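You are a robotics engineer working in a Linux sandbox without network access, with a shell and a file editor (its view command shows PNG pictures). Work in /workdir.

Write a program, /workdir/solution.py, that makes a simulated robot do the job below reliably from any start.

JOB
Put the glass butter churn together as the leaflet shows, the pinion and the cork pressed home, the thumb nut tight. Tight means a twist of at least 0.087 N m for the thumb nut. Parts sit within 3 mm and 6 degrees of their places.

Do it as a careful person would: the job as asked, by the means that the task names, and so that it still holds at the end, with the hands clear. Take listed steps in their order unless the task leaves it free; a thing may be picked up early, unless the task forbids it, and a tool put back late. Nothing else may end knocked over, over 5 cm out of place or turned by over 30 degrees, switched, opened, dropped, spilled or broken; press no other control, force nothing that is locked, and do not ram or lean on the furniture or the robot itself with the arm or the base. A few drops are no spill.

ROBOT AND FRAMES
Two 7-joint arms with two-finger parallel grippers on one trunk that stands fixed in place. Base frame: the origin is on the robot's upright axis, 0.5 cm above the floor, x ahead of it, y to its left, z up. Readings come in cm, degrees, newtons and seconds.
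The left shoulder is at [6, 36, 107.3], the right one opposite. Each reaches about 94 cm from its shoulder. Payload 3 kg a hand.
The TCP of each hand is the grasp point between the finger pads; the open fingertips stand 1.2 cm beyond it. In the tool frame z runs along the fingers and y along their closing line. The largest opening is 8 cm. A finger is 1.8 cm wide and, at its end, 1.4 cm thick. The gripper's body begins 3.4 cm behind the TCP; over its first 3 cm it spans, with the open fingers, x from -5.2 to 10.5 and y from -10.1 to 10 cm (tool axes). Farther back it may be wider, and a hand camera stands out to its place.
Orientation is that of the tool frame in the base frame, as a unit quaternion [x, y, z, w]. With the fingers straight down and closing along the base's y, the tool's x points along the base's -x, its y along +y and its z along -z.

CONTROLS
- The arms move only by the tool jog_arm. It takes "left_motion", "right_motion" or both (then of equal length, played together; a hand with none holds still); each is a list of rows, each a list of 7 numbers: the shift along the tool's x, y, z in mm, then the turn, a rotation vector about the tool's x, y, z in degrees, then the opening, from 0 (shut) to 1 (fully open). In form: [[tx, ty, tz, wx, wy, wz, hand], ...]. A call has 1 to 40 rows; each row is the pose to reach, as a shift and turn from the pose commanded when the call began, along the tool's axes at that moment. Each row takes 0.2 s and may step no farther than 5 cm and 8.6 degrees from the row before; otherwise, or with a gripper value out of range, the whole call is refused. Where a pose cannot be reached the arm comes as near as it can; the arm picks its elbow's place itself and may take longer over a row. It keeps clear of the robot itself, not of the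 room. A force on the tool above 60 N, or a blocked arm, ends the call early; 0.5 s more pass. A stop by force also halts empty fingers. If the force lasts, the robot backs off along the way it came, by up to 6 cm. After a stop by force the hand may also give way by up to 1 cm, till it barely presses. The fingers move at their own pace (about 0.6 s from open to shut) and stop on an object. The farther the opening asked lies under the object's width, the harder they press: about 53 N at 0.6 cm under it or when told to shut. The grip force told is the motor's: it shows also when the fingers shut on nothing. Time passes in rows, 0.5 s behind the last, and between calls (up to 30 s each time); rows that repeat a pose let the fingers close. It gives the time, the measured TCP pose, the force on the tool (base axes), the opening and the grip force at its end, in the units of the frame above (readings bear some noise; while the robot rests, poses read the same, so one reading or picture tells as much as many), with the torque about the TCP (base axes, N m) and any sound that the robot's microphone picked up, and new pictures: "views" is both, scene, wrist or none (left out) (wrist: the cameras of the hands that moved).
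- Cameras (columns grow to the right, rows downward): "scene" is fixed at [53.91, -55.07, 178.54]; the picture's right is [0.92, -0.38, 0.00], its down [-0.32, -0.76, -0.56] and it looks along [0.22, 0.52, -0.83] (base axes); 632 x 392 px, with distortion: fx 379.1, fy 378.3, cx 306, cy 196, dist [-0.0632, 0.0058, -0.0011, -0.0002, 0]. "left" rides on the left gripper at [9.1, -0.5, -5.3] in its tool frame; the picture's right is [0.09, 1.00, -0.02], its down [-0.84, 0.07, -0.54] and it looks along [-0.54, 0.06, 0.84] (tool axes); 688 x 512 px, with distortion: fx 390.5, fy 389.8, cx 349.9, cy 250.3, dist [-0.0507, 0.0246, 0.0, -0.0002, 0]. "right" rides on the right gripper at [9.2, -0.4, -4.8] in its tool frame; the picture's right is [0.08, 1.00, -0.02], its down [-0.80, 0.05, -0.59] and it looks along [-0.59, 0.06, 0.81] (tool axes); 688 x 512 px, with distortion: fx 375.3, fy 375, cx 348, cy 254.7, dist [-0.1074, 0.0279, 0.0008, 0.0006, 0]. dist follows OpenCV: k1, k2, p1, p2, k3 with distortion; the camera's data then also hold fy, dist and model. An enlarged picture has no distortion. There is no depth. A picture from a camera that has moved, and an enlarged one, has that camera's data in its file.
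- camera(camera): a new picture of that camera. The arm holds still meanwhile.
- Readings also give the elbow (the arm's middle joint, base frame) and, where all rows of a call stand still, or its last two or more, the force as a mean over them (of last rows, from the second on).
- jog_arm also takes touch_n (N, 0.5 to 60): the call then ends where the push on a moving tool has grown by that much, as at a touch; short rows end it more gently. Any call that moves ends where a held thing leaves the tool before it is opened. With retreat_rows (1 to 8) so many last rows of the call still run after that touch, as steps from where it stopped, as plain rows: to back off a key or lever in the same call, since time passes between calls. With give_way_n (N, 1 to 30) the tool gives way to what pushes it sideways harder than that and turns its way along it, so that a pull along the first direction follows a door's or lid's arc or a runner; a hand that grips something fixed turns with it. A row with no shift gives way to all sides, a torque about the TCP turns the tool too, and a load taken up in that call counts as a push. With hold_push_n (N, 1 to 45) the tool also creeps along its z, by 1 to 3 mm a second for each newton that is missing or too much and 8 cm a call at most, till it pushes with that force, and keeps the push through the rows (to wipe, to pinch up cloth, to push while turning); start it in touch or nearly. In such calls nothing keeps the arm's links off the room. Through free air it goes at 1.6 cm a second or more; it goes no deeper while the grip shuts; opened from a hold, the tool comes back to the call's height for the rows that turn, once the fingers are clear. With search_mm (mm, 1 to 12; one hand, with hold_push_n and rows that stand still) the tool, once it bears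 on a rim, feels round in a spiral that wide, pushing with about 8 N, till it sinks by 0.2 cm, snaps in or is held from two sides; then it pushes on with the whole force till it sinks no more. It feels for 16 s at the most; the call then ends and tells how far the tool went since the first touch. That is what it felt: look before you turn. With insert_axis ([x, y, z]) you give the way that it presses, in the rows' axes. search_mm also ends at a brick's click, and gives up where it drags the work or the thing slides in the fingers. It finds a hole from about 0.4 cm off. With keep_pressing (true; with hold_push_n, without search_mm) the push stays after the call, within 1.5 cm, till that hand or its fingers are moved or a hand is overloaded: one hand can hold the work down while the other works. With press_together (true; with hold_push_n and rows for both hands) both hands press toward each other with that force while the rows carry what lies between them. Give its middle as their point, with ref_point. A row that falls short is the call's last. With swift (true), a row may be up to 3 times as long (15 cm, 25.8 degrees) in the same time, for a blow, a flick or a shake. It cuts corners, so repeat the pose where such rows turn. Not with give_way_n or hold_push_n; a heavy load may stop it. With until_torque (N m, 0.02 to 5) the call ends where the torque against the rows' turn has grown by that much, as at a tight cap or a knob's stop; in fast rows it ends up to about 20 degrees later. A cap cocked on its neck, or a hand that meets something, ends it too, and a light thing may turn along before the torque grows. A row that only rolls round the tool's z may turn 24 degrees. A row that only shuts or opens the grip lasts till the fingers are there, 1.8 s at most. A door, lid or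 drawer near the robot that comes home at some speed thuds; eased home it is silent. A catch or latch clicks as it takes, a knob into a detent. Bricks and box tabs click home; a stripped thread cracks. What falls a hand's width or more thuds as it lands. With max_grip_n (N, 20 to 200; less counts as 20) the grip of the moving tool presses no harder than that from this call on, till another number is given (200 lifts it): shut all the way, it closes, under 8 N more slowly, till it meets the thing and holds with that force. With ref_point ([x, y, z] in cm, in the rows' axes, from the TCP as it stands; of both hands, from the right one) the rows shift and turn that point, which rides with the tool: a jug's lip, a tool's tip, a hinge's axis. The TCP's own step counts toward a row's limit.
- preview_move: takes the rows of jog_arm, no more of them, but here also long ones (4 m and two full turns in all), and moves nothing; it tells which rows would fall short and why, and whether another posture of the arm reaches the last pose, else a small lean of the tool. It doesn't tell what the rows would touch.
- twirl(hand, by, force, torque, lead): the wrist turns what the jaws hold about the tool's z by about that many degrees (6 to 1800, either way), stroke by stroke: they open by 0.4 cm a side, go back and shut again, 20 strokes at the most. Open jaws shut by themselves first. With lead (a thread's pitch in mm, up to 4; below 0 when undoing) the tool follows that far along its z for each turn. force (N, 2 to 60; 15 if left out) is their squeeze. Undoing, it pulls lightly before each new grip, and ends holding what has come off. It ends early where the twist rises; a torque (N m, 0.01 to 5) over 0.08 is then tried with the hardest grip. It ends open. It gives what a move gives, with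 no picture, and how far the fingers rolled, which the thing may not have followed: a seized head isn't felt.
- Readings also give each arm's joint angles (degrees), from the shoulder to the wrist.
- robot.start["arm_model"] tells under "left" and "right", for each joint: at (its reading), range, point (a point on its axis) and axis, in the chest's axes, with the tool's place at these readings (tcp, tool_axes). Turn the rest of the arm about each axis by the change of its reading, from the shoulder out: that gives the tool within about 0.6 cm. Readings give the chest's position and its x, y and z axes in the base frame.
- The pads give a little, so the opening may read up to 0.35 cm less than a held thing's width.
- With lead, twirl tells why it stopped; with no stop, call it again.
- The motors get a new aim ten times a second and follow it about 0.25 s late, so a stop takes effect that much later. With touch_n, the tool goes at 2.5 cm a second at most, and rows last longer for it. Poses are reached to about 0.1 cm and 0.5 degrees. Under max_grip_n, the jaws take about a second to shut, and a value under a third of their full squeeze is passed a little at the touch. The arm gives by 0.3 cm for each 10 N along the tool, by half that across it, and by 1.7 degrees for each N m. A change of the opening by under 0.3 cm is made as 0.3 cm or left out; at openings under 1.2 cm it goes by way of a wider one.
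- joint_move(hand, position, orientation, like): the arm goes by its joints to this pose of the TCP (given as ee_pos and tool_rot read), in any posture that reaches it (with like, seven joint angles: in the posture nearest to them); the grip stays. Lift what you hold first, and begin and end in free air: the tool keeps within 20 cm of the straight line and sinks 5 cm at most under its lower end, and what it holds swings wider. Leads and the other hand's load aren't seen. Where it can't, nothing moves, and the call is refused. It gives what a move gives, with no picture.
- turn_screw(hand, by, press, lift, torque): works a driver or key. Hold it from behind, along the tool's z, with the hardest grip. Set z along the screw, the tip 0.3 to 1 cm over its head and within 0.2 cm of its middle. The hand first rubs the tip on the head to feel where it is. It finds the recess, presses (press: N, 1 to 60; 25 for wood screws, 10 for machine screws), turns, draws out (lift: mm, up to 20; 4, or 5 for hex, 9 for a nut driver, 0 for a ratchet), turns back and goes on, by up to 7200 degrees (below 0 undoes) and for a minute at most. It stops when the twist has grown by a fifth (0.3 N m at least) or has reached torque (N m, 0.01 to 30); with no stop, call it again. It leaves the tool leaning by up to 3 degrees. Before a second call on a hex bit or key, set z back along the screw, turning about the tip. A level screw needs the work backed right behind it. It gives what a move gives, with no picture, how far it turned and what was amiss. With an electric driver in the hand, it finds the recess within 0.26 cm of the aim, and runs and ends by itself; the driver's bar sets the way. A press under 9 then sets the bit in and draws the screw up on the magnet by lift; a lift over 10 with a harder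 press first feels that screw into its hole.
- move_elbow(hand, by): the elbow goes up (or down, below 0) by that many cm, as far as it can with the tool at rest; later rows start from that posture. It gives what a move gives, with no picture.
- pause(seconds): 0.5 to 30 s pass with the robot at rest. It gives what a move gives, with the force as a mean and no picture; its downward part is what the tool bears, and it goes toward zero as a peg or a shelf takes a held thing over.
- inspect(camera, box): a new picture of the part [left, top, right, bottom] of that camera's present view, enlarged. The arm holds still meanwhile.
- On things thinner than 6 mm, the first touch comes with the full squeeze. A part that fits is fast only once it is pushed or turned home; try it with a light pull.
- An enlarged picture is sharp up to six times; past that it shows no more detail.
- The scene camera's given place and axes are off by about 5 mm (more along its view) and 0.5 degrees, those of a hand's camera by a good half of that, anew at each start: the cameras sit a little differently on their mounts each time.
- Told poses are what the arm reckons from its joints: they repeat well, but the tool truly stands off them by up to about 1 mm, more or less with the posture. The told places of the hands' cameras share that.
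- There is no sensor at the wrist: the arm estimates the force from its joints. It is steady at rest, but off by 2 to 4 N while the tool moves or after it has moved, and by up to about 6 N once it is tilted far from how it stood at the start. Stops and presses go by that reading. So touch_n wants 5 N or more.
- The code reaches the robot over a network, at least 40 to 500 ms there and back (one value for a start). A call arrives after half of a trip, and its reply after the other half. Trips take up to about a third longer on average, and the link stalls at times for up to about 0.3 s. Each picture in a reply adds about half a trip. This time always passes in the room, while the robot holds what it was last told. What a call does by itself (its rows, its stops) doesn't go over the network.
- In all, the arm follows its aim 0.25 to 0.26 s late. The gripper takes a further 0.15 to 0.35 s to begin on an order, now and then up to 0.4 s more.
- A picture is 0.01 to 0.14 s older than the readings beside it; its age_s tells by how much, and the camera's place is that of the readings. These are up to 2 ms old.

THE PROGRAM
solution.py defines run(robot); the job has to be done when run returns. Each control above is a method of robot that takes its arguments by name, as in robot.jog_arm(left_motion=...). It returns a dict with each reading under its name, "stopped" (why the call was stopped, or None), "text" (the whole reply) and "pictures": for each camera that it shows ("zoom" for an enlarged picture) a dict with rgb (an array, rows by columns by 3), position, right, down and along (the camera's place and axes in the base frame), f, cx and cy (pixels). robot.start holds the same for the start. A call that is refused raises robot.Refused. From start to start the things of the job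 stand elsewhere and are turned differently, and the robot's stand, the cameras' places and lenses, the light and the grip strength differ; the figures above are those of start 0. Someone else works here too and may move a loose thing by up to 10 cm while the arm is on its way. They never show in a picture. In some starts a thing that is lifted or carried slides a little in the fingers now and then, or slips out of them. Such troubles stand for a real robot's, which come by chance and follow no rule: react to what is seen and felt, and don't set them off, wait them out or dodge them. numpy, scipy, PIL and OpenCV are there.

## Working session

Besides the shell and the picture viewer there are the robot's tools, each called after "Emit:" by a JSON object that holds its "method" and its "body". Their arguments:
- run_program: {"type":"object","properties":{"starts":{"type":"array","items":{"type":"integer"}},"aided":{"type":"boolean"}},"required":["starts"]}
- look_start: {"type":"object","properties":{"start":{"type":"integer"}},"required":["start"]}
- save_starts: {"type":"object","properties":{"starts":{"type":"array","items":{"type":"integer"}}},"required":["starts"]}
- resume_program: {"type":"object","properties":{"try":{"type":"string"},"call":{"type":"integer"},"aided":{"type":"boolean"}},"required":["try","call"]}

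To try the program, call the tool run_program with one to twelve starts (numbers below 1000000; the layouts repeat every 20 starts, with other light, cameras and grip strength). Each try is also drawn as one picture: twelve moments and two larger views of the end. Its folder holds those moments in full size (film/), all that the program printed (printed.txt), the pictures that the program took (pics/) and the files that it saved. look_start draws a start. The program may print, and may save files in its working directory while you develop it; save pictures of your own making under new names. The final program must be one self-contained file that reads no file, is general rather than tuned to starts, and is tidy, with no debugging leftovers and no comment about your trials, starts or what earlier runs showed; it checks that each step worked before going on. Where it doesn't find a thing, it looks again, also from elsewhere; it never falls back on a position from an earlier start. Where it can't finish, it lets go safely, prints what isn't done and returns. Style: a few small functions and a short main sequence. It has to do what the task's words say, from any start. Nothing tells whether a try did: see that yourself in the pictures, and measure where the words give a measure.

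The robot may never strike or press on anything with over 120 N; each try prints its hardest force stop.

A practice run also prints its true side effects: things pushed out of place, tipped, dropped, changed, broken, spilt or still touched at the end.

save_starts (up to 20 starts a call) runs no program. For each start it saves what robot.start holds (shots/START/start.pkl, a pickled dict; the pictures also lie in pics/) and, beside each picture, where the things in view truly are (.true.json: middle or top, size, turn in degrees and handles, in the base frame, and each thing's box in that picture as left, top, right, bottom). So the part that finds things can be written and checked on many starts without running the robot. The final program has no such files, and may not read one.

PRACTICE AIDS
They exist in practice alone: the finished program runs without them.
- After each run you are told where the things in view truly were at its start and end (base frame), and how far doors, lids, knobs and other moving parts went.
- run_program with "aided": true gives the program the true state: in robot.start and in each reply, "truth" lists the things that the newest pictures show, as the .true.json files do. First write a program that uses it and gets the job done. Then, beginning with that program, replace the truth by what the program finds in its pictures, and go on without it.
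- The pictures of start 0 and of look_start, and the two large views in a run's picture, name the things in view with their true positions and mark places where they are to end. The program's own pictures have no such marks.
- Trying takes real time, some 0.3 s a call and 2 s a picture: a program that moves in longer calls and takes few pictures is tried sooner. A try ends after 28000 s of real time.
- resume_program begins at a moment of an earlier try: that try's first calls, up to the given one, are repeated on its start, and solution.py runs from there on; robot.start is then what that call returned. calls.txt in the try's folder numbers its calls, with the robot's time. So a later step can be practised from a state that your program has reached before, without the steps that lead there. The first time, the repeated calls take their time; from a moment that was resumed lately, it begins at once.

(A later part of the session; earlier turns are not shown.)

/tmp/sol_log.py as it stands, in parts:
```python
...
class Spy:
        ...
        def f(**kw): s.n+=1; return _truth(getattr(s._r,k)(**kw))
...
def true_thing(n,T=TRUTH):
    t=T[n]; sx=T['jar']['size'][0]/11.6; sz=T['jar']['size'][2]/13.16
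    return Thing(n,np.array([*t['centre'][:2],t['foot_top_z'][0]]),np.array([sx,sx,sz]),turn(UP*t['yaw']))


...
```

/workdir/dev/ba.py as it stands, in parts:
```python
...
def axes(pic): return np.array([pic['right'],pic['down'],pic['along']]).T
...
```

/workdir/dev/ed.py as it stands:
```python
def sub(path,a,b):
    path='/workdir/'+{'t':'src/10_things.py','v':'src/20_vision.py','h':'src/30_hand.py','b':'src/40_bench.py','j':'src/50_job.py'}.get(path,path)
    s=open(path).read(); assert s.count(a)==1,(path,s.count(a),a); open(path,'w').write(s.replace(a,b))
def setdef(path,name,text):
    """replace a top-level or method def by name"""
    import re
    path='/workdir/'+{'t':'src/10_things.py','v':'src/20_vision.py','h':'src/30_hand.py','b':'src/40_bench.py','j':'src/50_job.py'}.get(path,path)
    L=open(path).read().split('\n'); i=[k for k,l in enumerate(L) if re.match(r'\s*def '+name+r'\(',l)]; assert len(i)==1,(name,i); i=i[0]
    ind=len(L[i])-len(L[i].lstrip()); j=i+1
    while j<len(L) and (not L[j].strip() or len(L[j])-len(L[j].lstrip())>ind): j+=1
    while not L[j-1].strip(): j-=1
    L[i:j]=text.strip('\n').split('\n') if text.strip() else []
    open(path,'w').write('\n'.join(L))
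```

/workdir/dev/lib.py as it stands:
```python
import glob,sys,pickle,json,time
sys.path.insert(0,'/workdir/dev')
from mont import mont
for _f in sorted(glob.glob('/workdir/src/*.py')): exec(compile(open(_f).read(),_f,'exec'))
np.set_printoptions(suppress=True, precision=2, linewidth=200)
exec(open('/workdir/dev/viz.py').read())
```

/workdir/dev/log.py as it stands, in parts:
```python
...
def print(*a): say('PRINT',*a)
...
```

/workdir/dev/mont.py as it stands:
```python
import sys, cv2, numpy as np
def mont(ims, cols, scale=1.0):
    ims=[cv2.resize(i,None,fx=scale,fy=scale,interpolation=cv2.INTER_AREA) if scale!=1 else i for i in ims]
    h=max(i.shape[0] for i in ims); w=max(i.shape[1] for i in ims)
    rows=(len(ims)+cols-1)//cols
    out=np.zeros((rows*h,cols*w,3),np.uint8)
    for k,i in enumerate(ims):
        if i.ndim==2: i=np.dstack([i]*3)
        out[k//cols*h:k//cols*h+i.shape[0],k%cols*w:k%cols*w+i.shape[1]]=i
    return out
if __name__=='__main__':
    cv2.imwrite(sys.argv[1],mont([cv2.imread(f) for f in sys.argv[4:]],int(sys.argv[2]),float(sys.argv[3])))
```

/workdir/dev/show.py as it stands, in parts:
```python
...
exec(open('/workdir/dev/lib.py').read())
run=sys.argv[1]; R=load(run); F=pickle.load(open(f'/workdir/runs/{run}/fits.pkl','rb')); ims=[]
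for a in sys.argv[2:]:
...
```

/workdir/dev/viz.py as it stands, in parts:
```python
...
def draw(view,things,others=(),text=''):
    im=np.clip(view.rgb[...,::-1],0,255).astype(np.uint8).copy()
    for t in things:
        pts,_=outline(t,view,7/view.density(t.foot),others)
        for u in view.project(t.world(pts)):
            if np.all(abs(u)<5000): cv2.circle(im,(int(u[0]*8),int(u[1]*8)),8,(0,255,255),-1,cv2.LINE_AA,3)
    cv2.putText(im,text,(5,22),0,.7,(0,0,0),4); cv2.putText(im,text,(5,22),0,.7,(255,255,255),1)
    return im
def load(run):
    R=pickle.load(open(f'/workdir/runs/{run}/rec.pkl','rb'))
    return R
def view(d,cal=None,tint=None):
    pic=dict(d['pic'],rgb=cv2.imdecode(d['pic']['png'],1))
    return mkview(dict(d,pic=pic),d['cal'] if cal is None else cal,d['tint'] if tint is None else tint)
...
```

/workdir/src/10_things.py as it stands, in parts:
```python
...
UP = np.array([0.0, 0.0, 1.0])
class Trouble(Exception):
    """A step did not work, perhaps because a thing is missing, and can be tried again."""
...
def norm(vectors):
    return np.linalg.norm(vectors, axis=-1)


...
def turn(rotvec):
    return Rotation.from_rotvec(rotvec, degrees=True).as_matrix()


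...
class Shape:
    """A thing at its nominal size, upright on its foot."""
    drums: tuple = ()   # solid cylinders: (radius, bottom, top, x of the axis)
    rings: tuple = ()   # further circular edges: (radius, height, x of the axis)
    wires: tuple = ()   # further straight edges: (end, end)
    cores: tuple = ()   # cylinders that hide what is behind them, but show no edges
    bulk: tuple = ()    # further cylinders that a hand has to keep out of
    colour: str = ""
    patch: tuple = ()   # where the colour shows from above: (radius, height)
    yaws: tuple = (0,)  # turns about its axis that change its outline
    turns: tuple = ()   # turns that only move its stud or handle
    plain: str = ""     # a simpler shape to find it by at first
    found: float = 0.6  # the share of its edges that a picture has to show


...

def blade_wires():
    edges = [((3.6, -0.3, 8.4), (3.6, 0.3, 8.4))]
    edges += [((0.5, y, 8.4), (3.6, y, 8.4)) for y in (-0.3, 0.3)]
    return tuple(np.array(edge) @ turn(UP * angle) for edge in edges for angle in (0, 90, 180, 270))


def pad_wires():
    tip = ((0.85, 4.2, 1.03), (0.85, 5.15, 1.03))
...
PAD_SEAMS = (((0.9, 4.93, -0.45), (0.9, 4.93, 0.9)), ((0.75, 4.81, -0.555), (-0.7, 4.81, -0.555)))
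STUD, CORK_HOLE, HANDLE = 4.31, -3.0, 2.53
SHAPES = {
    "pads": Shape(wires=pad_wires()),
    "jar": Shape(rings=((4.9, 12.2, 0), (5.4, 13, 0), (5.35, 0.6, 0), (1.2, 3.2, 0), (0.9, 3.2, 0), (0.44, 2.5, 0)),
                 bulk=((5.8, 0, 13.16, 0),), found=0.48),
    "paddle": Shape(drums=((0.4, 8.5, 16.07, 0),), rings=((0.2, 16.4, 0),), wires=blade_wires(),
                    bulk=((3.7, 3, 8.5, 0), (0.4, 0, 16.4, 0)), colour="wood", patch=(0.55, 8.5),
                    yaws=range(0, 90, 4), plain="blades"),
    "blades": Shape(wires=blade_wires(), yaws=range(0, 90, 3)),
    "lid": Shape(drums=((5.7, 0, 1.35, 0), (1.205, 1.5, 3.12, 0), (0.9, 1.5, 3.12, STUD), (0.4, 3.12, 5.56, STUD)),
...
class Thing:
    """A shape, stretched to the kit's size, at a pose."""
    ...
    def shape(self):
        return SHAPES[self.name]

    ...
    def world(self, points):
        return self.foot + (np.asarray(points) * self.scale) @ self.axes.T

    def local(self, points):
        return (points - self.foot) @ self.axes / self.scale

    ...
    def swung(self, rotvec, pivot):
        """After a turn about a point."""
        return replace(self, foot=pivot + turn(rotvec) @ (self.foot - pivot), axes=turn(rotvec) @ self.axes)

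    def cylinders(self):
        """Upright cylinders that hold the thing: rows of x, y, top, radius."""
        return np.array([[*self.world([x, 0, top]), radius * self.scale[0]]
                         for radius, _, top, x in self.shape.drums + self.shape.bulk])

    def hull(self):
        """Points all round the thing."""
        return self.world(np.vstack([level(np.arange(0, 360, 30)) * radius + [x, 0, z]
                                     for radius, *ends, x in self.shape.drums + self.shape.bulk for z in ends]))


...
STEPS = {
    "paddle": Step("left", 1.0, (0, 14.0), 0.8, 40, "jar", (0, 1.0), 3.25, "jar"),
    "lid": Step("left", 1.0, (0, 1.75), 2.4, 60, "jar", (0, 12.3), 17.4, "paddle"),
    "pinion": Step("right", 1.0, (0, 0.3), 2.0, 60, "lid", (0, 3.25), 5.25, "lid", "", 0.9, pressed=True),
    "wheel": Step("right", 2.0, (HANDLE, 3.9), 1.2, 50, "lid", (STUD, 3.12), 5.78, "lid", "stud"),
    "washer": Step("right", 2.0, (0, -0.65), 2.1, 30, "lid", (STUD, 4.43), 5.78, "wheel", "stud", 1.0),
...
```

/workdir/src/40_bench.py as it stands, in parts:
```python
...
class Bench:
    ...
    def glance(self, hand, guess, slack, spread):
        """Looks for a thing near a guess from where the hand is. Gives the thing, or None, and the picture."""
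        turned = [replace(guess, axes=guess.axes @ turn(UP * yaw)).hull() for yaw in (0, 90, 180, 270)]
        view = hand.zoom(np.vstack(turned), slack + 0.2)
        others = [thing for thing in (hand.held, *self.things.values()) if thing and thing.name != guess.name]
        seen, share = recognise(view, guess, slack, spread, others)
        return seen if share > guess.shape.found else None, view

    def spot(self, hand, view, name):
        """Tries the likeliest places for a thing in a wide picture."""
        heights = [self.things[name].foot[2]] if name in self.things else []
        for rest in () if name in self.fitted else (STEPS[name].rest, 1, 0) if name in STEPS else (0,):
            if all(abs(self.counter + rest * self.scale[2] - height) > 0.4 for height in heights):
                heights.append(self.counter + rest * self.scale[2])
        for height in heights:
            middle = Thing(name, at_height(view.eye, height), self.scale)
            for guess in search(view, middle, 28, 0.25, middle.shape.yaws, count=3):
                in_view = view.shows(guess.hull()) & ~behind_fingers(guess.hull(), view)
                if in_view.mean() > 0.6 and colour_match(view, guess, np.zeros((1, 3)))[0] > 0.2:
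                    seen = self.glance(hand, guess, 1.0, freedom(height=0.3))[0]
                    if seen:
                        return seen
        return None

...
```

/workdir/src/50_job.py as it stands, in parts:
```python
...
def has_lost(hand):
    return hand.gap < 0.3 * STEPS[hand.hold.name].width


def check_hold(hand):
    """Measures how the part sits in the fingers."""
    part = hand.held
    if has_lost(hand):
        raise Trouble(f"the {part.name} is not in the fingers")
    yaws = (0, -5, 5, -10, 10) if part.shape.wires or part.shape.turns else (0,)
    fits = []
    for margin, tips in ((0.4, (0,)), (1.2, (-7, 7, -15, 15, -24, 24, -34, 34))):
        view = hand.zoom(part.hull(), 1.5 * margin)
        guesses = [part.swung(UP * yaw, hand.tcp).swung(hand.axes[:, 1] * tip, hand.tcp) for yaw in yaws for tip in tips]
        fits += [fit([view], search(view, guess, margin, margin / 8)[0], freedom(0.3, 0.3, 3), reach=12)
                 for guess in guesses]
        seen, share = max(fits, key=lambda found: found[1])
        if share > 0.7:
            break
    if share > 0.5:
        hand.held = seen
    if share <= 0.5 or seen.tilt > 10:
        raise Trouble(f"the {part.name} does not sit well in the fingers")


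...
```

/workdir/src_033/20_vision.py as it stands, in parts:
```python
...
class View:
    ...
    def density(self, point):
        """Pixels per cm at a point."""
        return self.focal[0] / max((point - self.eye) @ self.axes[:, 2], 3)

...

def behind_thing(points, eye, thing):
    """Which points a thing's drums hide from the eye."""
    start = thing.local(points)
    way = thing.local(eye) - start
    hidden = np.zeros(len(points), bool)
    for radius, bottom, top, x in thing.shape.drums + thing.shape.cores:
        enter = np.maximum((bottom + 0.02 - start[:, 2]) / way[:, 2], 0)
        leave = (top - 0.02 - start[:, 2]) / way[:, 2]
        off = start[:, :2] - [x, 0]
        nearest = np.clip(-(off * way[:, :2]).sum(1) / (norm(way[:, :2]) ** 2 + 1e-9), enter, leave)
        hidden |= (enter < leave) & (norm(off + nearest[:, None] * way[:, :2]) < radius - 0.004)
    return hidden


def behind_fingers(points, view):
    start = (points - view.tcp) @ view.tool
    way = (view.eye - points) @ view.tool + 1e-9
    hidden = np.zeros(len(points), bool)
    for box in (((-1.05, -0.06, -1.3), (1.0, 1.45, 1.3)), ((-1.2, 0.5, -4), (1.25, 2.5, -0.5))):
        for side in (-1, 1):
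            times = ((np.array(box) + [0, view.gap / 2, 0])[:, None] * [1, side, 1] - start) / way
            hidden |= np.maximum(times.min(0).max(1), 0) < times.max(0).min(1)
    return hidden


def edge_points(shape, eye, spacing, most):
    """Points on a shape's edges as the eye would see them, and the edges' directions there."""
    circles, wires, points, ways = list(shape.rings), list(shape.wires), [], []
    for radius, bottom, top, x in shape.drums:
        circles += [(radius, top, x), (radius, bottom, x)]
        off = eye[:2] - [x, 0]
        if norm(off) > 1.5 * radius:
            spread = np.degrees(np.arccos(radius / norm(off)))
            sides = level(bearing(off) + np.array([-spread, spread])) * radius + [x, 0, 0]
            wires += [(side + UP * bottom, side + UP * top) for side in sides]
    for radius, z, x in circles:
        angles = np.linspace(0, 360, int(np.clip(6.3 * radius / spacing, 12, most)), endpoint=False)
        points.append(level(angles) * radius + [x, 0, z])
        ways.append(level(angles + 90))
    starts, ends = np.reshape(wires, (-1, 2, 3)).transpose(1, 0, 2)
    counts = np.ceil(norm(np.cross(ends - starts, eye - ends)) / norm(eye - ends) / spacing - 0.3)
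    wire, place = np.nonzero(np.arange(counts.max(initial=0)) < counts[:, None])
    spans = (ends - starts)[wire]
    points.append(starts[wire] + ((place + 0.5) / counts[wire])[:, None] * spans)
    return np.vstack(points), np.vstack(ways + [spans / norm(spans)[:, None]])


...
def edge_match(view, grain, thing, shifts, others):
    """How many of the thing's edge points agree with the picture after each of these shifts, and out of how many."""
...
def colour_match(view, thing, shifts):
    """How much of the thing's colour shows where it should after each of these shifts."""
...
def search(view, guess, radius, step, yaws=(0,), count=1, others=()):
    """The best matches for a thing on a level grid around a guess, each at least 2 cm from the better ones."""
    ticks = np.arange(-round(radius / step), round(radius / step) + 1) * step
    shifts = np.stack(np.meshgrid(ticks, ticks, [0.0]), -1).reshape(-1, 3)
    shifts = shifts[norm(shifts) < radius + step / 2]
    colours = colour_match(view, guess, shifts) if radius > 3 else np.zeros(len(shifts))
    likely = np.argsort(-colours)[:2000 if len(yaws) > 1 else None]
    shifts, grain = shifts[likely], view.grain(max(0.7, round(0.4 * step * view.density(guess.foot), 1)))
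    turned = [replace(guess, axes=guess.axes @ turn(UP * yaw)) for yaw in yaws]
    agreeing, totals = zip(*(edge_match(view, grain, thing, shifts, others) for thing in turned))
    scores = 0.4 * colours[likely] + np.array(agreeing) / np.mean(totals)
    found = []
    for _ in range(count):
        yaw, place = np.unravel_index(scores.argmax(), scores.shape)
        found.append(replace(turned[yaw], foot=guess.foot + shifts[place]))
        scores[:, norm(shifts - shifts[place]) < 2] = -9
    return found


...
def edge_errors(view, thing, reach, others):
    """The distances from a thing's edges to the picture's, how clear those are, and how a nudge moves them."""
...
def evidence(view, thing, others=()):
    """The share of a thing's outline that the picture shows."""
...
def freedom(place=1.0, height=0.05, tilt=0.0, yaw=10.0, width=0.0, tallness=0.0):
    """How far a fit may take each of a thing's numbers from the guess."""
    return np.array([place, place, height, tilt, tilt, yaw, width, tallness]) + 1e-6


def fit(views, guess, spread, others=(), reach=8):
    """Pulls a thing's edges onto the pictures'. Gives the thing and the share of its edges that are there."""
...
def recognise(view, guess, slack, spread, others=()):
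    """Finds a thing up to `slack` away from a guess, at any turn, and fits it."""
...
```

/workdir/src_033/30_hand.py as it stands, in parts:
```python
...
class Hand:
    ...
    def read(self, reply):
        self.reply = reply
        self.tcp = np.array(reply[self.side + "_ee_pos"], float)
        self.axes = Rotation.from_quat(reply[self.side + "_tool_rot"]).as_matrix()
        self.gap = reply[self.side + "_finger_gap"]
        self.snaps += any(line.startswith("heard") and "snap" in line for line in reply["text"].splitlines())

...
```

View /tmp/a.png

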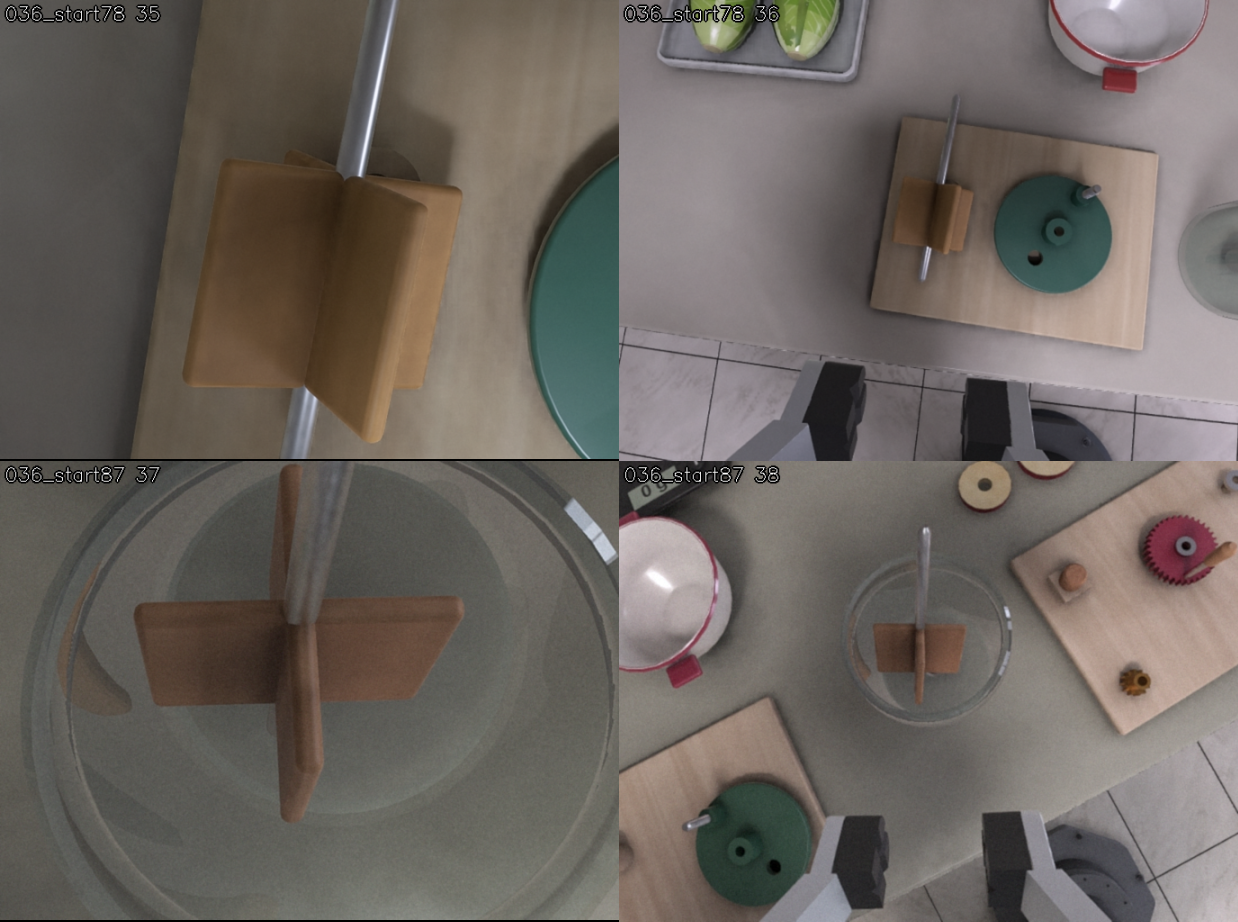

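```bash
cd /workdir && cp -r src src_036 && python3 - <<'E'
exec(open('dev/ed.py').read())
sub('t','''    cores: tuple = ()   # cylinders that hide what is behind them, but show no edges
''','''    cores: tuple = ()   # cylinders that hide what is behind them, but show no edges
    slabs: tuple = ()   # boxes that do the same: (corner, corner)
''')
setdef('t','blade_wires','''
def blade_wires():
    corners = np.array([(0.45, 0.3, 8.43), (3.63, 0.3, 8.43), (3.63, 0.3, 3.07), (0.45, 0.3, 3.07)])
    mirrored = corners * [1, -1, 1]
    edges = [*zip(corners, corners[1:]), *zip(mirrored, mirrored[1:]), *zip(corners[1:3], mirrored[1:3])]
    return tuple(np.array(edge) @ turn(UP * angle) for edge in edges for angle in (0, 90, 180, 270))
''')
sub('t','''STUD, CORK_HOLE, HANDLE''','''BLADES = (((-3.62, -0.29, 3.08), (3.62, 0.29, 8.42)), ((-0.29, -3.62, 3.08), (0.29, 3.62, 8.42)))
STUD, CORK_HOLE, HANDLE''')
sub('t','''    "paddle": Shape(drums=((0.4, 8.5, 16.07, 0),), rings=((0.2, 16.4, 0),), wires=blade_wires(),
''','''    "paddle": Shape(drums=((0.4, 0.33, 16.07, 0),), rings=((0.2, 16.4, 0),), wires=blade_wires(), slabs=BLADES,
''')
sub('t','Shape(wires=blade_wires(), yaws','Shape(wires=blade_wires(), slabs=BLADES, yaws')
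setdef('v','behind_thing','''
def meets_box(starts, ways, box):
    """Which rays pass through a box."""
    times = (np.array(box)[:, None] - starts) / (ways + 1e-9)
    return np.maximum(times.min(0).max(1), 0) < times.max(0).min(1)


def behind_thing(points, eye, thing):
    """Which points a thing hides from the eye."""
    start = thing.local(points)
    way = thing.local(eye) - start
    hidden = np.zeros(len(points), bool)
    for box in thing.shape.slabs:
        hidden |= meets_box(start, way, box)
    for radius, bottom, top, x in thing.shape.drums + thing.shape.cores:
        enter, leave = np.sort((np.array([[bottom + 0.02], [top - 0.02]]) - start[:, 2]) / way[:, 2], 0).clip(0)
        off = start[:, :2] - [x, 0]
        nearest = np.clip(-(off * way[:, :2]).sum(1) / (norm(way[:, :2]) ** 2 + 1e-9), enter, leave)
        hidden |= (enter < leave) & (norm(off + nearest[:, None] * way[:, :2]) < radius - 0.004)
    return hidden
''')
setdef('v','behind_fingers','''
def behind_fingers(points, view):
    starts, ways = (points - view.tcp) @ view.tool, (view.eye - points) @ view.tool
    boxes = np.array([((-1.05, -0.06, -1.3), (1.0, 1.45, 1.3)), ((-1.2, 0.5, -4), (1.25, 2.5, -0.5))])
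    return np.any([meets_box(starts, ways, (box + [0, view.gap / 2, 0]) * [1, side, 1])
                   for box in boxes for side in (-1, 1)], axis=0)
''')
E
cat > dev/pad_test.py <<'E'
exec(open('/workdir/dev/lib.py').read())
from multiprocessing import Pool
def one(run):
    R=load(run); out=[]
    for i,g,slack,spread,others,res,q in pickle.load(open(f'runs/{run}/recog.pkl','rb')):
        if g['name']!='paddle' or 'jar' not in R[i]['T']: continue
        T=R[i]['T']; tt=true_thing('paddle',T)
        if norm((tt.foot-g['foot'])[:2])>1.3 or T['paddle']['tilt']>6: 
            t,s=recognise(view(R[i]),Thing(**g),slack,spread,[Thing(**o) for o in others]); out.append((run,i,-1,q,s,0,0)); continue
        t,s=recognise(view(R[i]),Thing(**g),slack,spread,[Thing(**o) for o in others])
        e=lambda t:norm((t.world([0,0,8.2])-tt.foot)[:2])
        out.append((run,i,T['paddle']['tilt'],q,s,(e(Thing(**res)),Thing(**res).tilt),(e(t),t.tilt)))
    return out
if __name__=='__main__':
    runs=sorted(p.split('/')[1] for p in glob.glob('runs/03[36]_*/recog.pkl'))
    O=sum(Pool(4).map(one,runs),[])
    P=[o for o in O if o[2]>=0]; N=[o for o in O if o[2]<0]
    print(len(P),'old q',np.percentile([o[3] for o in P],[0,5,50]),'new q',np.percentile([o[4] for o in P],[0,5,50]))
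    print('neg',len(N),np.percentile([o[4] for o in N],[50,90,100]))
    for k in (5,6): print(np.percentile([o[k] for o in P if o[2]==0],[50,90,99,100],axis=0).T)
    for o in sorted(P,key=lambda o:o[4])[:6]: print(o[0],o[1],o[2],np.round(o[3:5],2),np.round(o[5],2),np.round(o[6],2))
E
nproc; time python3 dev/pad_test.py
```

```text
2
174 old q [0.49 0.65 0.85] new q [0.47 0.64 0.81]
neg 133 [0.28 0.41 0.51]
[[0.09 0.21 0.48 0.54]
 [0.37 1.41 3.85 5.  ]]
[[0.09 0.2  0.43 0.51]
 [0.31 1.   2.68 3.69]]
036_start86 19 0 [0.85 0.47] [0.09 0.51] [0.45 3.2 ]
036_start77 17 0 [0.61 0.53] [0.54 3.16] [0.13 0.  ]
033_start64 33 0 [0.88 0.54] [0.1  0.77] [0.3  3.69]
033_start67 12 0 [0.79 0.54] [0.03 0.  ] [0.13 2.24]
033_start69 12 0 [0.8  0.57] [0.21 0.  ] [0.27 2.24]
033_start58 13 0 [0.82 0.6 ] [0.02 1.  ] [0.22 1.  ]
real	1m12.072s
user	2m1.293s
sys	0m1.907s
```

```bash
cd /workdir && cat > dev/reshow.py <<'E'
exec(open('/workdir/dev/lib.py').read())
ims=[]
for a in sys.argv[1:]:
    run,k=a.split(':'); R=load(run)
    i,g,slack,spread,others,res,q=[r for r in pickle.load(open(f'runs/{run}/recog.pkl','rb')) if r[0]==int(k)][0]
    v=view(R[i]); o=[Thing(**o) for o in others]; t,s=recognise(v,Thing(**g),slack,spread,o)
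    ims.append(draw(v,[t],o,f'{a} {s:.2f} t{t.tilt:.1f}'))
n=len(ims); cv2.imwrite('/tmp/a.png',mont(ims,2 if n in(2,4) else 3,.8 if n<5 else .6))
E
python3 dev/reshow.py 036_start86:19 036_start77:17 033_start64:33 036_start87:22
```

```text
(no output)
```

View /tmp/a.png

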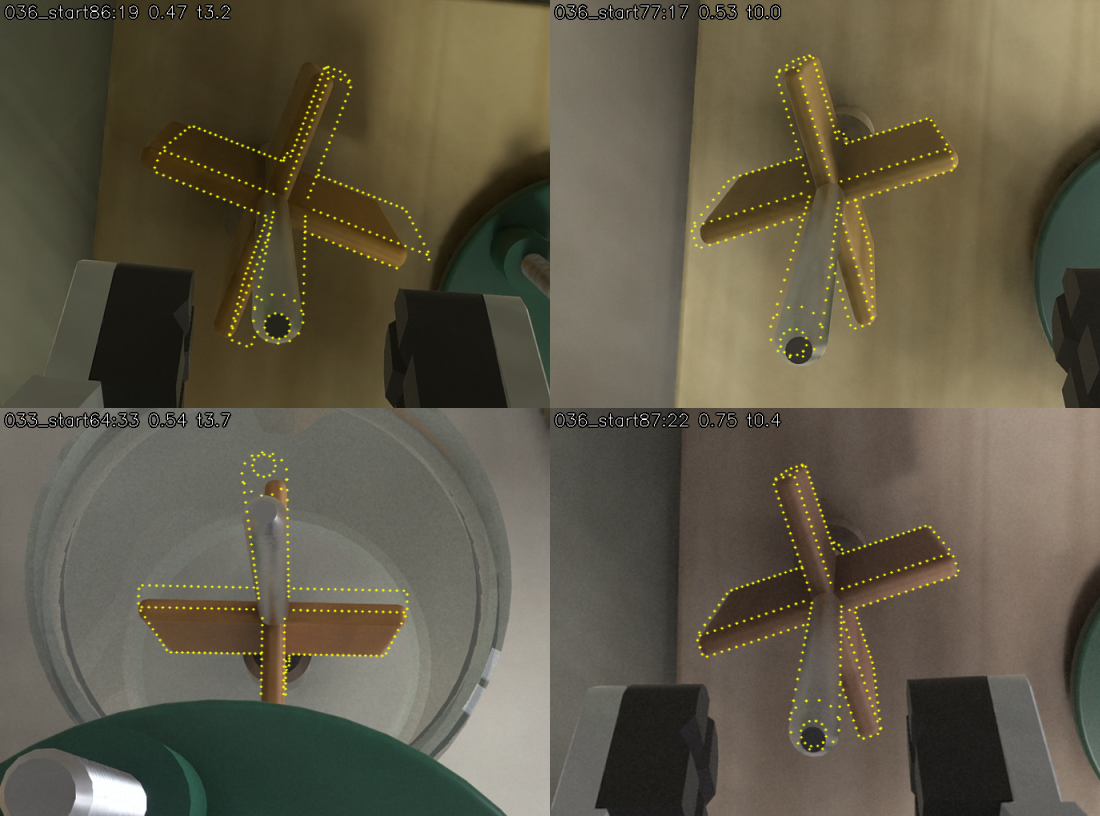

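```bash
cd /workdir && python3 - <<'E'
exec(open('dev/ed.py').read())
sub('t','''    cores: tuple = ()''','''    rods: tuple = ()    # rounded straight edges: (end, end, radius)
    cores: tuple = ()''')
setdef('t','blade_wires','''
def blade_rods():
    corners = np.array([(0.5, 0, 8.22), (3.42, 0, 8.22), (3.42, 0, 3.28), (0.5, 0, 3.28)])
    return tuple((*corners[i:i + 2] @ turn(UP * angle), 0.3) for i in range(3) for angle in (0, 90, 180, 270))
''')
sub('t','(((-3.62, -0.29, 3.08), (3.62, 0.29, 8.42)), ((-0.29, -3.62, 3.08), (0.29, 3.62, 8.42)))','(((-3.42, -0.298, 3.28), (3.42, 0.298, 8.22)), ((-0.298, -3.42, 3.28), (0.298, 3.42, 8.22)))')
sub('t','0),), wires=blade_wires()','0),), rods=blade_rods()')
sub('t','Shape(wires=blade_wires()','Shape(rods=blade_rods()')
sub('v','''    for radius, z, x in circles:''','''    for start, end, radius in shape.rods:
        across = np.cross(end - start, eye - end)
        wires += [np.array([start, end]) + side * across / norm(across) for side in (-radius, radius)]
    for radius, z, x in circles:''')
sub('v','''    """The best matches for a thing on a level grid around a guess, each at least 2 cm from the better ones."""''','''    """The best matches for a thing on a level grid around a guess, each some way from the better ones."""''')
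sub('v','''norm(shifts - shifts[place]) < 2]''','''norm(shifts - shifts[place]) < 0.3 + radius / 16]''')
setdef('v','recognise','''
def refine(view, rough, name, spread, others):
    """Fits a thing from the place of its plain shape."""
    reach = np.clip(0.15 * view.density(rough.foot), 5, 14)
    if rough.name != name:
        rough = replace(fit([view], rough, spread, others, reach)[0], name=name)
    if rough.shape.turns:
        rough = search(view, rough, 0, 0.25, rough.shape.turns, others=others)[0]
    if name == "paddle":   # it can lean in its socket, which the blades hardly show
        blades, grain = rough.world([0, 0, 8]), view.grain(0.04 * view.density(rough.world([0, 0, 16])))
        rough = rough.swung(np.degrees(np.cross(rough.axes[:, 2], UP)), blades)
        leaning = [rough.swung([x, y, 0], blades) for x in range(-5, 6) for y in range(-5, 6) if x * x + y * y < 27]
        rough = max(leaning, key=lambda thing: np.divide(*edge_match(view, grain, thing, np.zeros((1, 3)), others)))
    return fit([view], rough, spread, others, reach)


def recognise(view, guess, slack, spread, others=()):
    """Finds a thing up to `slack` away from a guess, at any turn, and fits it."""
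    plain, fits = replace(guess, name=guess.shape.plain or guess.name), []
    for rough in search(view, plain, slack, max(slack / 12, 0.05), plain.shape.yaws, 4, others):
        fits.append(refine(view, rough, guess.name, spread, others))
        if fits[-1][1] > guess.shape.found + 0.2:
            break
    return max(fits, key=lambda found: found[1])
''')
E
time python3 dev/pad_test.py;  python3 dev/reshow.py 036_start86:19 036_start77:17 033_start64:33 036_start87:22
```

```text
174 old q [0.49 0.65 0.85] new q [0.47 0.72 0.91]
neg 133 [0.33 0.46 0.64]
[[0.09 0.21 0.48 0.54]
 [0.37 1.41 3.85 5.  ]]
[[0.09 0.23 0.51 0.67]
 [0.37 1.   4.02 5.1 ]]
033_start69 51 0 [0.84 0.47] [0.21 0.7 ] [0.67 4.06]
033_start64 33 0 [0.88 0.62] [0.1  0.77] [0.24 3.43]
033_start64 17 0 [0.74 0.63] [0.05 1.  ] [0.49 5.1 ]
036_start82 19 0 [0.7  0.64] [0.13 1.  ] [0.47 4.  ]
033_start69 23 0 [0.62 0.65] [0.35 4.24] [0.19 1.  ]
036_start76 21 0 [0.75 0.69] [0.03 1.  ] [0.03 1.  ]
real	2m5.669s
user	3m29.324s
sys	0m2.474s
```

View /tmp/a.png

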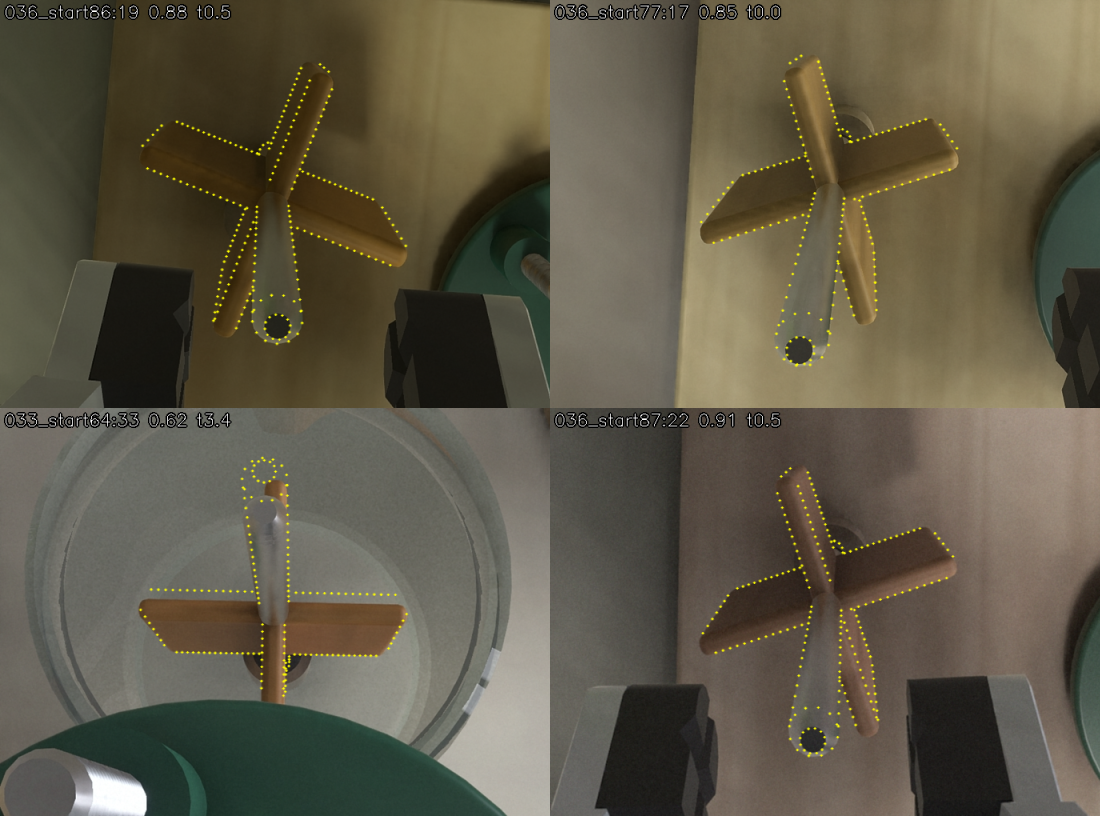

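```bash
cd /workdir && python3 - <<'E'
exec(open('dev/ed.py').read())
sub('t','''    def cylinders(self):''','''    def spun(self, yaws):
        """After each of these turns about its own axis."""
        return [replace(self, axes=self.axes @ turn(UP * yaw)) for yaw in yaws]

    def cylinders(self):''')
setdef('v','search','''
def search(view, guesses, radius, step, count=1, others=(), plane=np.eye(3)[:2]):
    """The best matches among some guesses, each shifted over a grid in a plane. The matches lie some way apart."""
    ticks = np.arange(-round(radius / step), round(radius / step) + 1) * step
    shifts = np.stack(np.meshgrid(ticks, ticks), -1).reshape(-1, 2) @ plane
    shifts = shifts[norm(shifts) < radius + step / 2]
    colours = colour_match(view, guesses[0], shifts) if radius > 3 else np.zeros(len(shifts))
    likely = np.argsort(-colours)[:2000 if len(guesses) > 1 else None]
    shifts, grain = shifts[likely], view.grain(max(0.7, round(0.4 * step * view.density(guesses[0].foot), 1)))
    agreeing, totals = zip(*(edge_match(view, grain, guess, shifts, others) for guess in guesses))
    scores = 0.4 * colours[likely] + np.array(agreeing) / np.sqrt(np.mean(totals) * np.array(totals)[:, None])
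    found = []
    for _ in range(count):
        best, place = np.unravel_index(scores.argmax(), scores.shape)
        found.append(replace(guesses[best], foot=guesses[best].foot + shifts[place]))
        scores[:, norm(shifts - shifts[place]) < 0.3 + radius / 16] = -9
    return found
''')
setdef('v','refine','''
def refine(view, rough, name, spread, others):
    """Fits a thing from the place of its plain shape."""
    reach = np.clip(0.15 * view.density(rough.foot), 5, 14)
    if SHAPES[name].turns:
        rough = replace(fit([view], rough, spread, others, reach)[0], name=name)
        rough = search(view, rough.spun(rough.shape.turns), 0, 0.25, others=others)[0]
    if name == "paddle":   # it can lean in its socket, which the blades hardly show
        leaning = [replace(rough, name=name).swung([x, y, 0], rough.world([0, 0, 6]))
                   for x in range(-5, 6) for y in range(-5, 6) if x * x + y * y < 27]
        rough = search(view, leaning, 0.3, 0.1, others=others)[0]
    return fit([view], rough, spread, others, reach)
''')
setdef('v','recognise','''
def recognise(view, guess, slack, spread, others=()):
    """Finds an upright thing up to `slack` away from a guess, at any turn, and fits it."""
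    plain, fits = replace(guess, name=guess.shape.plain or guess.name, axes=turn(UP * guess.yaw)), []
    for rough in search(view, plain.spun(plain.shape.yaws), slack, max(slack / 12, 0.05), 3, others):
        fits.append(refine(view, rough, guess.name, spread, others))
        if fits[-1][1] > guess.shape.found + 0.2:
            break
    return max(fits, key=lambda found: found[1])
''')
sub('b','search(view, middle, 28, 0.25, middle.shape.yaws, count=3)','search(view, middle.spun(middle.shape.yaws), 28, 0.25, count=3)')
sub('b','''        turned = [replace(guess, axes=guess.axes @ turn(UP * yaw)).hull() for yaw in (0, 90, 180, 270)]
        view = hand.zoom(np.vstack(turned), slack + 0.2)
''','''        view = hand.zoom(np.vstack([thing.hull() for thing in guess.spun((0, 90, 180, 270))]), slack + 0.2)
''')
setdef('j','check_hold','''
def check_hold(hand):
    """Measures how the part sits in the fingers, where it may have slid and swung."""
    part, fits = hand.held, []
    if has_lost(hand):
        raise Trouble(f"the {part.name} is not in the fingers")
    yaws = range(-12, 13, 3) if part.shape.wires or part.shape.plain else (0,)
    for slack, tips, plane in ((0.4, (0,), np.eye(3)[:2]), (2.0, range(-40, 41, 5), hand.axes.T[::2])):
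        view = hand.zoom(part.hull(), slack + 0.2)
        guesses = [part.swung(UP * yaw, hand.tcp).swung(hand.axes[:, 1] * tip, hand.tcp) for yaw in yaws for tip in tips]
        fits += [fit([view], guess, freedom(0.3, 0.3, 3), reach=12)
                 for guess in [part] + search(view, guesses, slack, 0.03 + slack / 20, 3, plane=plane)]
        seen, share = max(fits, key=lambda found: found[1])
        if share > 0.75:
            break
    if share > 0.5:
        hand.held = seen
    if share <= 0.5 or seen.tilt > 10:
        raise Trouble(f"the {part.name} does not sit well in the fingers")
''')
E
cat > dev/hold_test.py <<'E'
exec(open('/workdir/dev/lib.py').read())
from multiprocessing import Pool
class H(Hand):
    def __init__(s): s.hold=None
    def zoom(s,p,m): s.n+=1; s.v=s.vs[min(s.n,len(s.vs))-1]; return s.v
def one(run,only=None):
    R=load(run); F=pickle.load(open(f'runs/{run}/fits.pkl','rb')); rec={r[0] for r in pickle.load(open(f'runs/{run}/recog.pkl','rb'))}
    h=H(); out=[]; done=set(); fresh=None
    for vs,t,q,o,g in F:
        if len(vs)==2 and t['name']!='pads': fresh=Thing(**t); continue
        i=vs[0]
        if len(vs)>1 or i in rec or i in done: continue
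        idx=[i]+([i+1] if any(f[0]==[i+1] for f in F) and i+1 not in rec and norm(R[i+1]['p']-R[i]['p'])<.1 else []); done|=set(idx)
        if only and t['name'] not in only: continue
        h.tcp,h.axes,h.gap=R[i]['p'],R[i]['R'],R[i]['gap']; h.vs=[view(R[k]) for k in idx]; h.n=0
        if fresh: h.held=replace(fresh,foot=fresh.foot+UP*2.5); fresh=None
        oq=max(f[2] for f in F if f[0][0] in idx); t0=time.process_time(); ok=1
        try: check_hold(h)
        except Trouble: ok=0
        p=h.held; T=R[i]['T']; tt=true_thing(p.name,T)
        out.append((run,i,p.name,ok,h.n,round(oq,2),round(evidence(h.v,p),2),p.foot-tt.foot,round(p.tilt,1),T[p.name]['tilt'],round(time.process_time()-t0,1),draw(h.v,[p],text=f'{run} {i}')))
    return out
if __name__=='__main__':
    runs=sorted(p.split('/')[1] for p in glob.glob(f'runs/{sys.argv[1]}*/recog.pkl'))
    O=sum(Pool(2).starmap(one,[(r,sys.argv[2:]) for r in runs]),[]); bad=[]
    for n in STEPS:
        P=[o for o in O if o[2]==n]
        if P: print(n,len(P),'wide',sum(o[4]>1 for o in P),'q',np.percentile([o[6] for o in P],[0,10,50]),'xy',np.percentile([norm(o[7][:2]) for o in P if o[9]<2],[50,90,100]),'z',np.percentile([o[7][2] for o in P if o[9]<2],[0,50,100]),'cpu',max(o[10] for o in P))
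    for o in O:
        if not o[3] or o[6]<.62 or o[9]>3 or abs(o[8]-o[9])>4 or norm(o[7][:2])>.35: print(*o[:11]); bad.append(o[11])
    if bad: cv2.imwrite('/tmp/a.png',mont(bad[:9],3,.55))
E
time python3 dev/pad_test.py; time python3 dev/hold_test.py '03[36]'
```

```text
174 old q [0.49 0.65 0.85] new q [0.65 0.74 0.9 ]
neg 133 [0.34 0.48 0.62]
[[0.09 0.21 0.48 0.54]
 [0.37 1.41 3.85 5.  ]]
[[0.09 0.2  0.39 0.43]
 [0.31 1.   3.46 5.  ]]
033_start69 51 0 [0.84 0.65] [0.21 0.7 ] [0.28 2.97]
033_start57 12 0 [0.65 0.69] [0.19 1.41] [0.11 1.  ]
033_start69 22 0 [0.64 0.71] [0.24 0.  ] [0.24 2.24]
036_start82 21 0 [0.83 0.72] [0.11 0.5 ] [0.09 1.46]
033_start71 21 0 [0.69 0.72] [0.05 1.41] [0.12 0.  ]
036_start76 12 0 [0.8  0.73] [0.05 0.  ] [0.06 1.  ]
paddle 51 wide 6 q [0.42 0.84 0.9 ] xy [0.1  0.21 0.83] z [-1.12 -0.26  0.6 ] cpu 1.4
lid 60 wide 5 q [0.66 0.79 0.87] xy [0.06 0.14 0.29] z [-0.33  0.03  0.23] cpu 1.8
pinion 44 wide 0 q [0.88 0.88 0.91] xy [0.06 0.1  0.17] z [-0.3   0.02  0.18] cpu 0.1
wheel 63 wide 14 q [0.66 0.74 0.78] xy [0.12 0.17 0.31] z [-0.47  0.04  0.19] cpu 2.5
washer 61 wide 0 q [0.94 0.95 0.98] xy [0.06 0.11 0.13] z [-0.2   0.03  0.14] cpu 0.1
nut 40 wide 0 q [0.79 0.85 0.92] xy [0.07 0.1  0.14] z [-0.18  0.05  0.39] cpu 0.1
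cork 40 wide 0 q [0.78 0.8  0.86] xy [0.07 0.11 0.16] z [-0.35  0.02  0.12] cpu 0.1
033_start64 71 nut 1 1 0.87 0.87 [ 0.   -0.1   0.19] 5.4 0 0.1
033_start64 74 nut 1 1 0.83 0.85 [-0.01 -0.01  0.23] 3.5 5 0.1
033_start69 26 paddle 1 2 0.72 0.61 [ 0.47 -0.69  0.6 ] 3.5 0 1.3
033_start69 28 paddle 1 2 0.66 0.42 [ 0.   -0.35  0.86] 2.6 2 1.3
036_start77 59 washer 1 1 0.97 0.97 [-0.09 -0.03 -0.18] 4.4 4 0.1
036_start78 30 paddle 0 2 0.73 0.91 [-2.75  0.9   1.3 ] 21.4 22 1.3
036_start82 62 nut 1 1 0.86 0.86 [0.   0.01 0.05] 4.3 0 0.1
036_start82 65 nut 1 1 0.9 0.83 [0.03 0.04 0.09] 4.5 0 0.1
036_start86 60 nut 1 1 0.95 0.88 [-0.02 -0.    0.1 ] 4.4 0 0.1
036_start86 63 nut 1 1 0.96 0.86 [-0.06 -0.01  0.13] 4.7 0 0.1
036_start87 23 paddle 1 2 0.64 0.68 [ 0.2  -0.79 -0.52] 3.6 0 1.4
036_start87 32 paddle 1 1 0.68 0.9 [-1.06  0.61  0.23] 7.7 8 0.1
036_start87 35 paddle 1 1 0.64 0.89 [-1.06  0.57  0.13] 7.7 8 0.1
real	1m46.867s
user	3m1.026s
sys	0m2.213s

real	0m46.235s
user	1m27.207s
sys	0m1.596s
```

View /tmp/a.png

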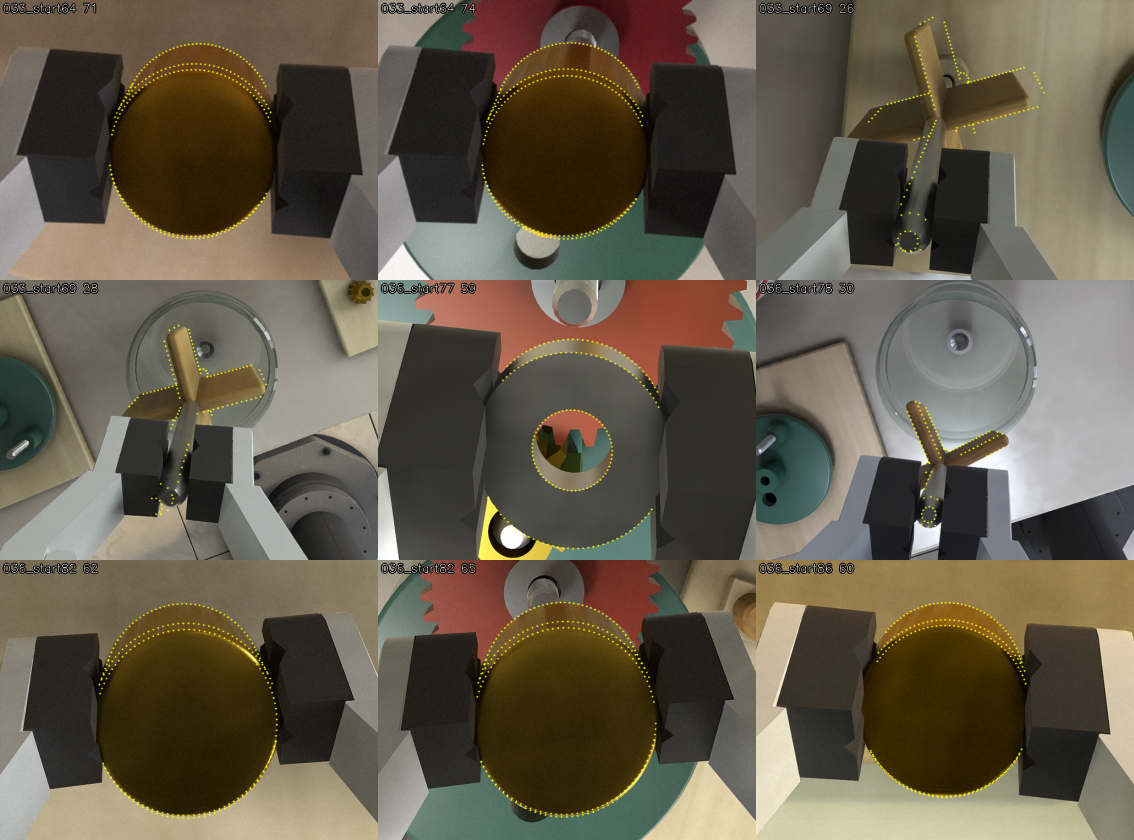

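```bash
cd /workdir && cat > /tmp/pc.py <<'E'
exec(open('/workdir/dev/lib.py').read())
# joint calibration of the paddle's dims on two-view examines, poses free, true scale
def shape(p):
    zt,zb,R,r,zs,rt=p
    c=np.array([(0.5,0,zt),(R,0,zt),(R,0,zb),(0.5,0,zb)])
    SHAPES['paddle']=replace(SHAPES['paddle'],drums=((0.4,.33,zs,0),),rings=((rt,16.4,0),),rods=tuple((*c[i:i+2]@turn(UP*a),r) for i in range(3) for a in (0,90,180,270)),slabs=(((-R,-r+.002,zb),(R,r-.002,zt)),((-r+.002,-R,zb),(r-.002,R,zt))))
D=[]
for run in sorted(p.split('/')[1] for p in glob.glob('runs/03[36]_*/recog.pkl')):
    R=load(run); F=pickle.load(open(f'runs/{run}/fits.pkl','rb'))
    f=[f for f in F if len(f[0])==2 and f[1]['name']=='paddle'][0]
    T=R[f[0][1]]['T']; tt=true_thing('paddle',T); vs=[view(R[i]) for i in f[0]]
    t,q=fit(vs,tt,freedom(.2,.02,.5))
    if q>.75: D.append([vs,t,tt])
print(len(D))
p=np.array([8.22,3.28,3.42,.3,16.07,.2])
def cost(p):
    shape(p); c=0;n=0
    for vs,t,tt in D:
        for v in vs:
            d,cl,_=edge_errors(v,t,4,()); c+=np.sum(np.where(cl>.3,np.minimum(d*d,4),4)); n+=len(d)
    return c/n
for it in range(3):
    for k,s in enumerate([.06,.06,.02,.012,.05,.01]):
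        c=[cost(p+np.eye(6)[k]*s*j) for j in (-2,-1,0,1,2)]; a=np.polyfit([-2,-1,0,1,2],c,2)
        p[k]+=s*(np.clip(-a[1]/2/a[0],-2,2) if a[0]>0 else np.argmin(c)-2)
    shape(p)
    for d in D: d[1],q=fit(d[0],d[2],freedom(.2,.02,.5))
    print(np.round(p,3).tolist(),round(cost(p),3))
E
time python3 /tmp/pc.py
```

```text
23
[8.261, 3.237, 3.38, 0.297, 16.044, 0.198] 0.859
[8.28, 3.211, 3.34, 0.296, 16.033, 0.198] 0.799
[8.29, 3.204, 3.317, 0.296, 16.038, 0.198] 0.783
real	0m16.134s
user	0m15.826s
sys	0m0.455s
```

```bash
cd /workdir && sed -i 's/3\.42/3.3/g; s/8\.22/8.3/g; s/3\.28/3.2/g; s/0\.33, 16\.07/0.35, 16.04/' src/10_things.py && python3 - <<'E'
exec(open('dev/ed.py').read())
sub('j','''    yaws = range(-12''','''    askew = np.degrees(part.axes[:, 2] @ hand.axes[:, 1])   # the pads leave it no sideways tilt
    part = part.swung(askew * np.cross(hand.axes[:, 1], part.axes[:, 2]), hand.tcp)
    yaws = range(-12''')
E
sed -i 's/abs(o\[8\]-o\[9\])>4/abs(o[8]-o[9])>6/' dev/hold_test.py; time python3 dev/pad_test.py; python3 dev/hold_test.py '0[23][369]' paddle
```

```text
174 old q [0.49 0.65 0.85] new q [0.67 0.81 0.92]
neg 133 [0.33 0.49 0.62]
[[0.09 0.21 0.48 0.54]
 [0.37 1.41 3.85 5.  ]]
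[[0.08 0.18 0.32 0.41]
 [0.31 1.   3.45 5.  ]]
033_start66 12 0 [0.83 0.67] [0.13 0.  ] [0.13 1.  ]
033_start69 17 0 [0.49 0.74] [0.45 2.83] [0.2 1. ]
033_start69 23 0 [0.62 0.75] [0.35 4.24] [0.39 3.  ]
033_start69 22 0 [0.64 0.76] [0.24 0.  ] [0.17 1.  ]
033_start83 24 0 [0.84 0.78] [0.04 0.  ] [0.04 1.  ]
036_start79 31 0 [0.89 0.78] [0.12 0.93] [0.11 1.04]
paddle 77 wide 4 q [0.76 0.89 0.92] xy [0.1  0.17 0.23] z [-0.77  0.18  0.66] cpu 1.2
029_start56 26 paddle 1 2 0.72 0.76 [-0.97  0.72  0.51] 7.3 8 1.2
029_start62 28 paddle 1 1 0.75 0.9 [-0.74  0.37  0.75] 5.9 6 0.1
036_start78 30 paddle 0 2 0.73 0.91 [-2.43  0.8   2.04] 22.0 22 1.2
036_start87 32 paddle 1 1 0.68 0.91 [-0.97  0.56  0.7 ] 8.6 8 0.1
036_start87 35 paddle 1 1 0.64 0.9 [-0.97  0.52  0.6 ] 8.6 8 0.1
real	1m43.247s
user	2m54.558s
sys	0m1.108s
```

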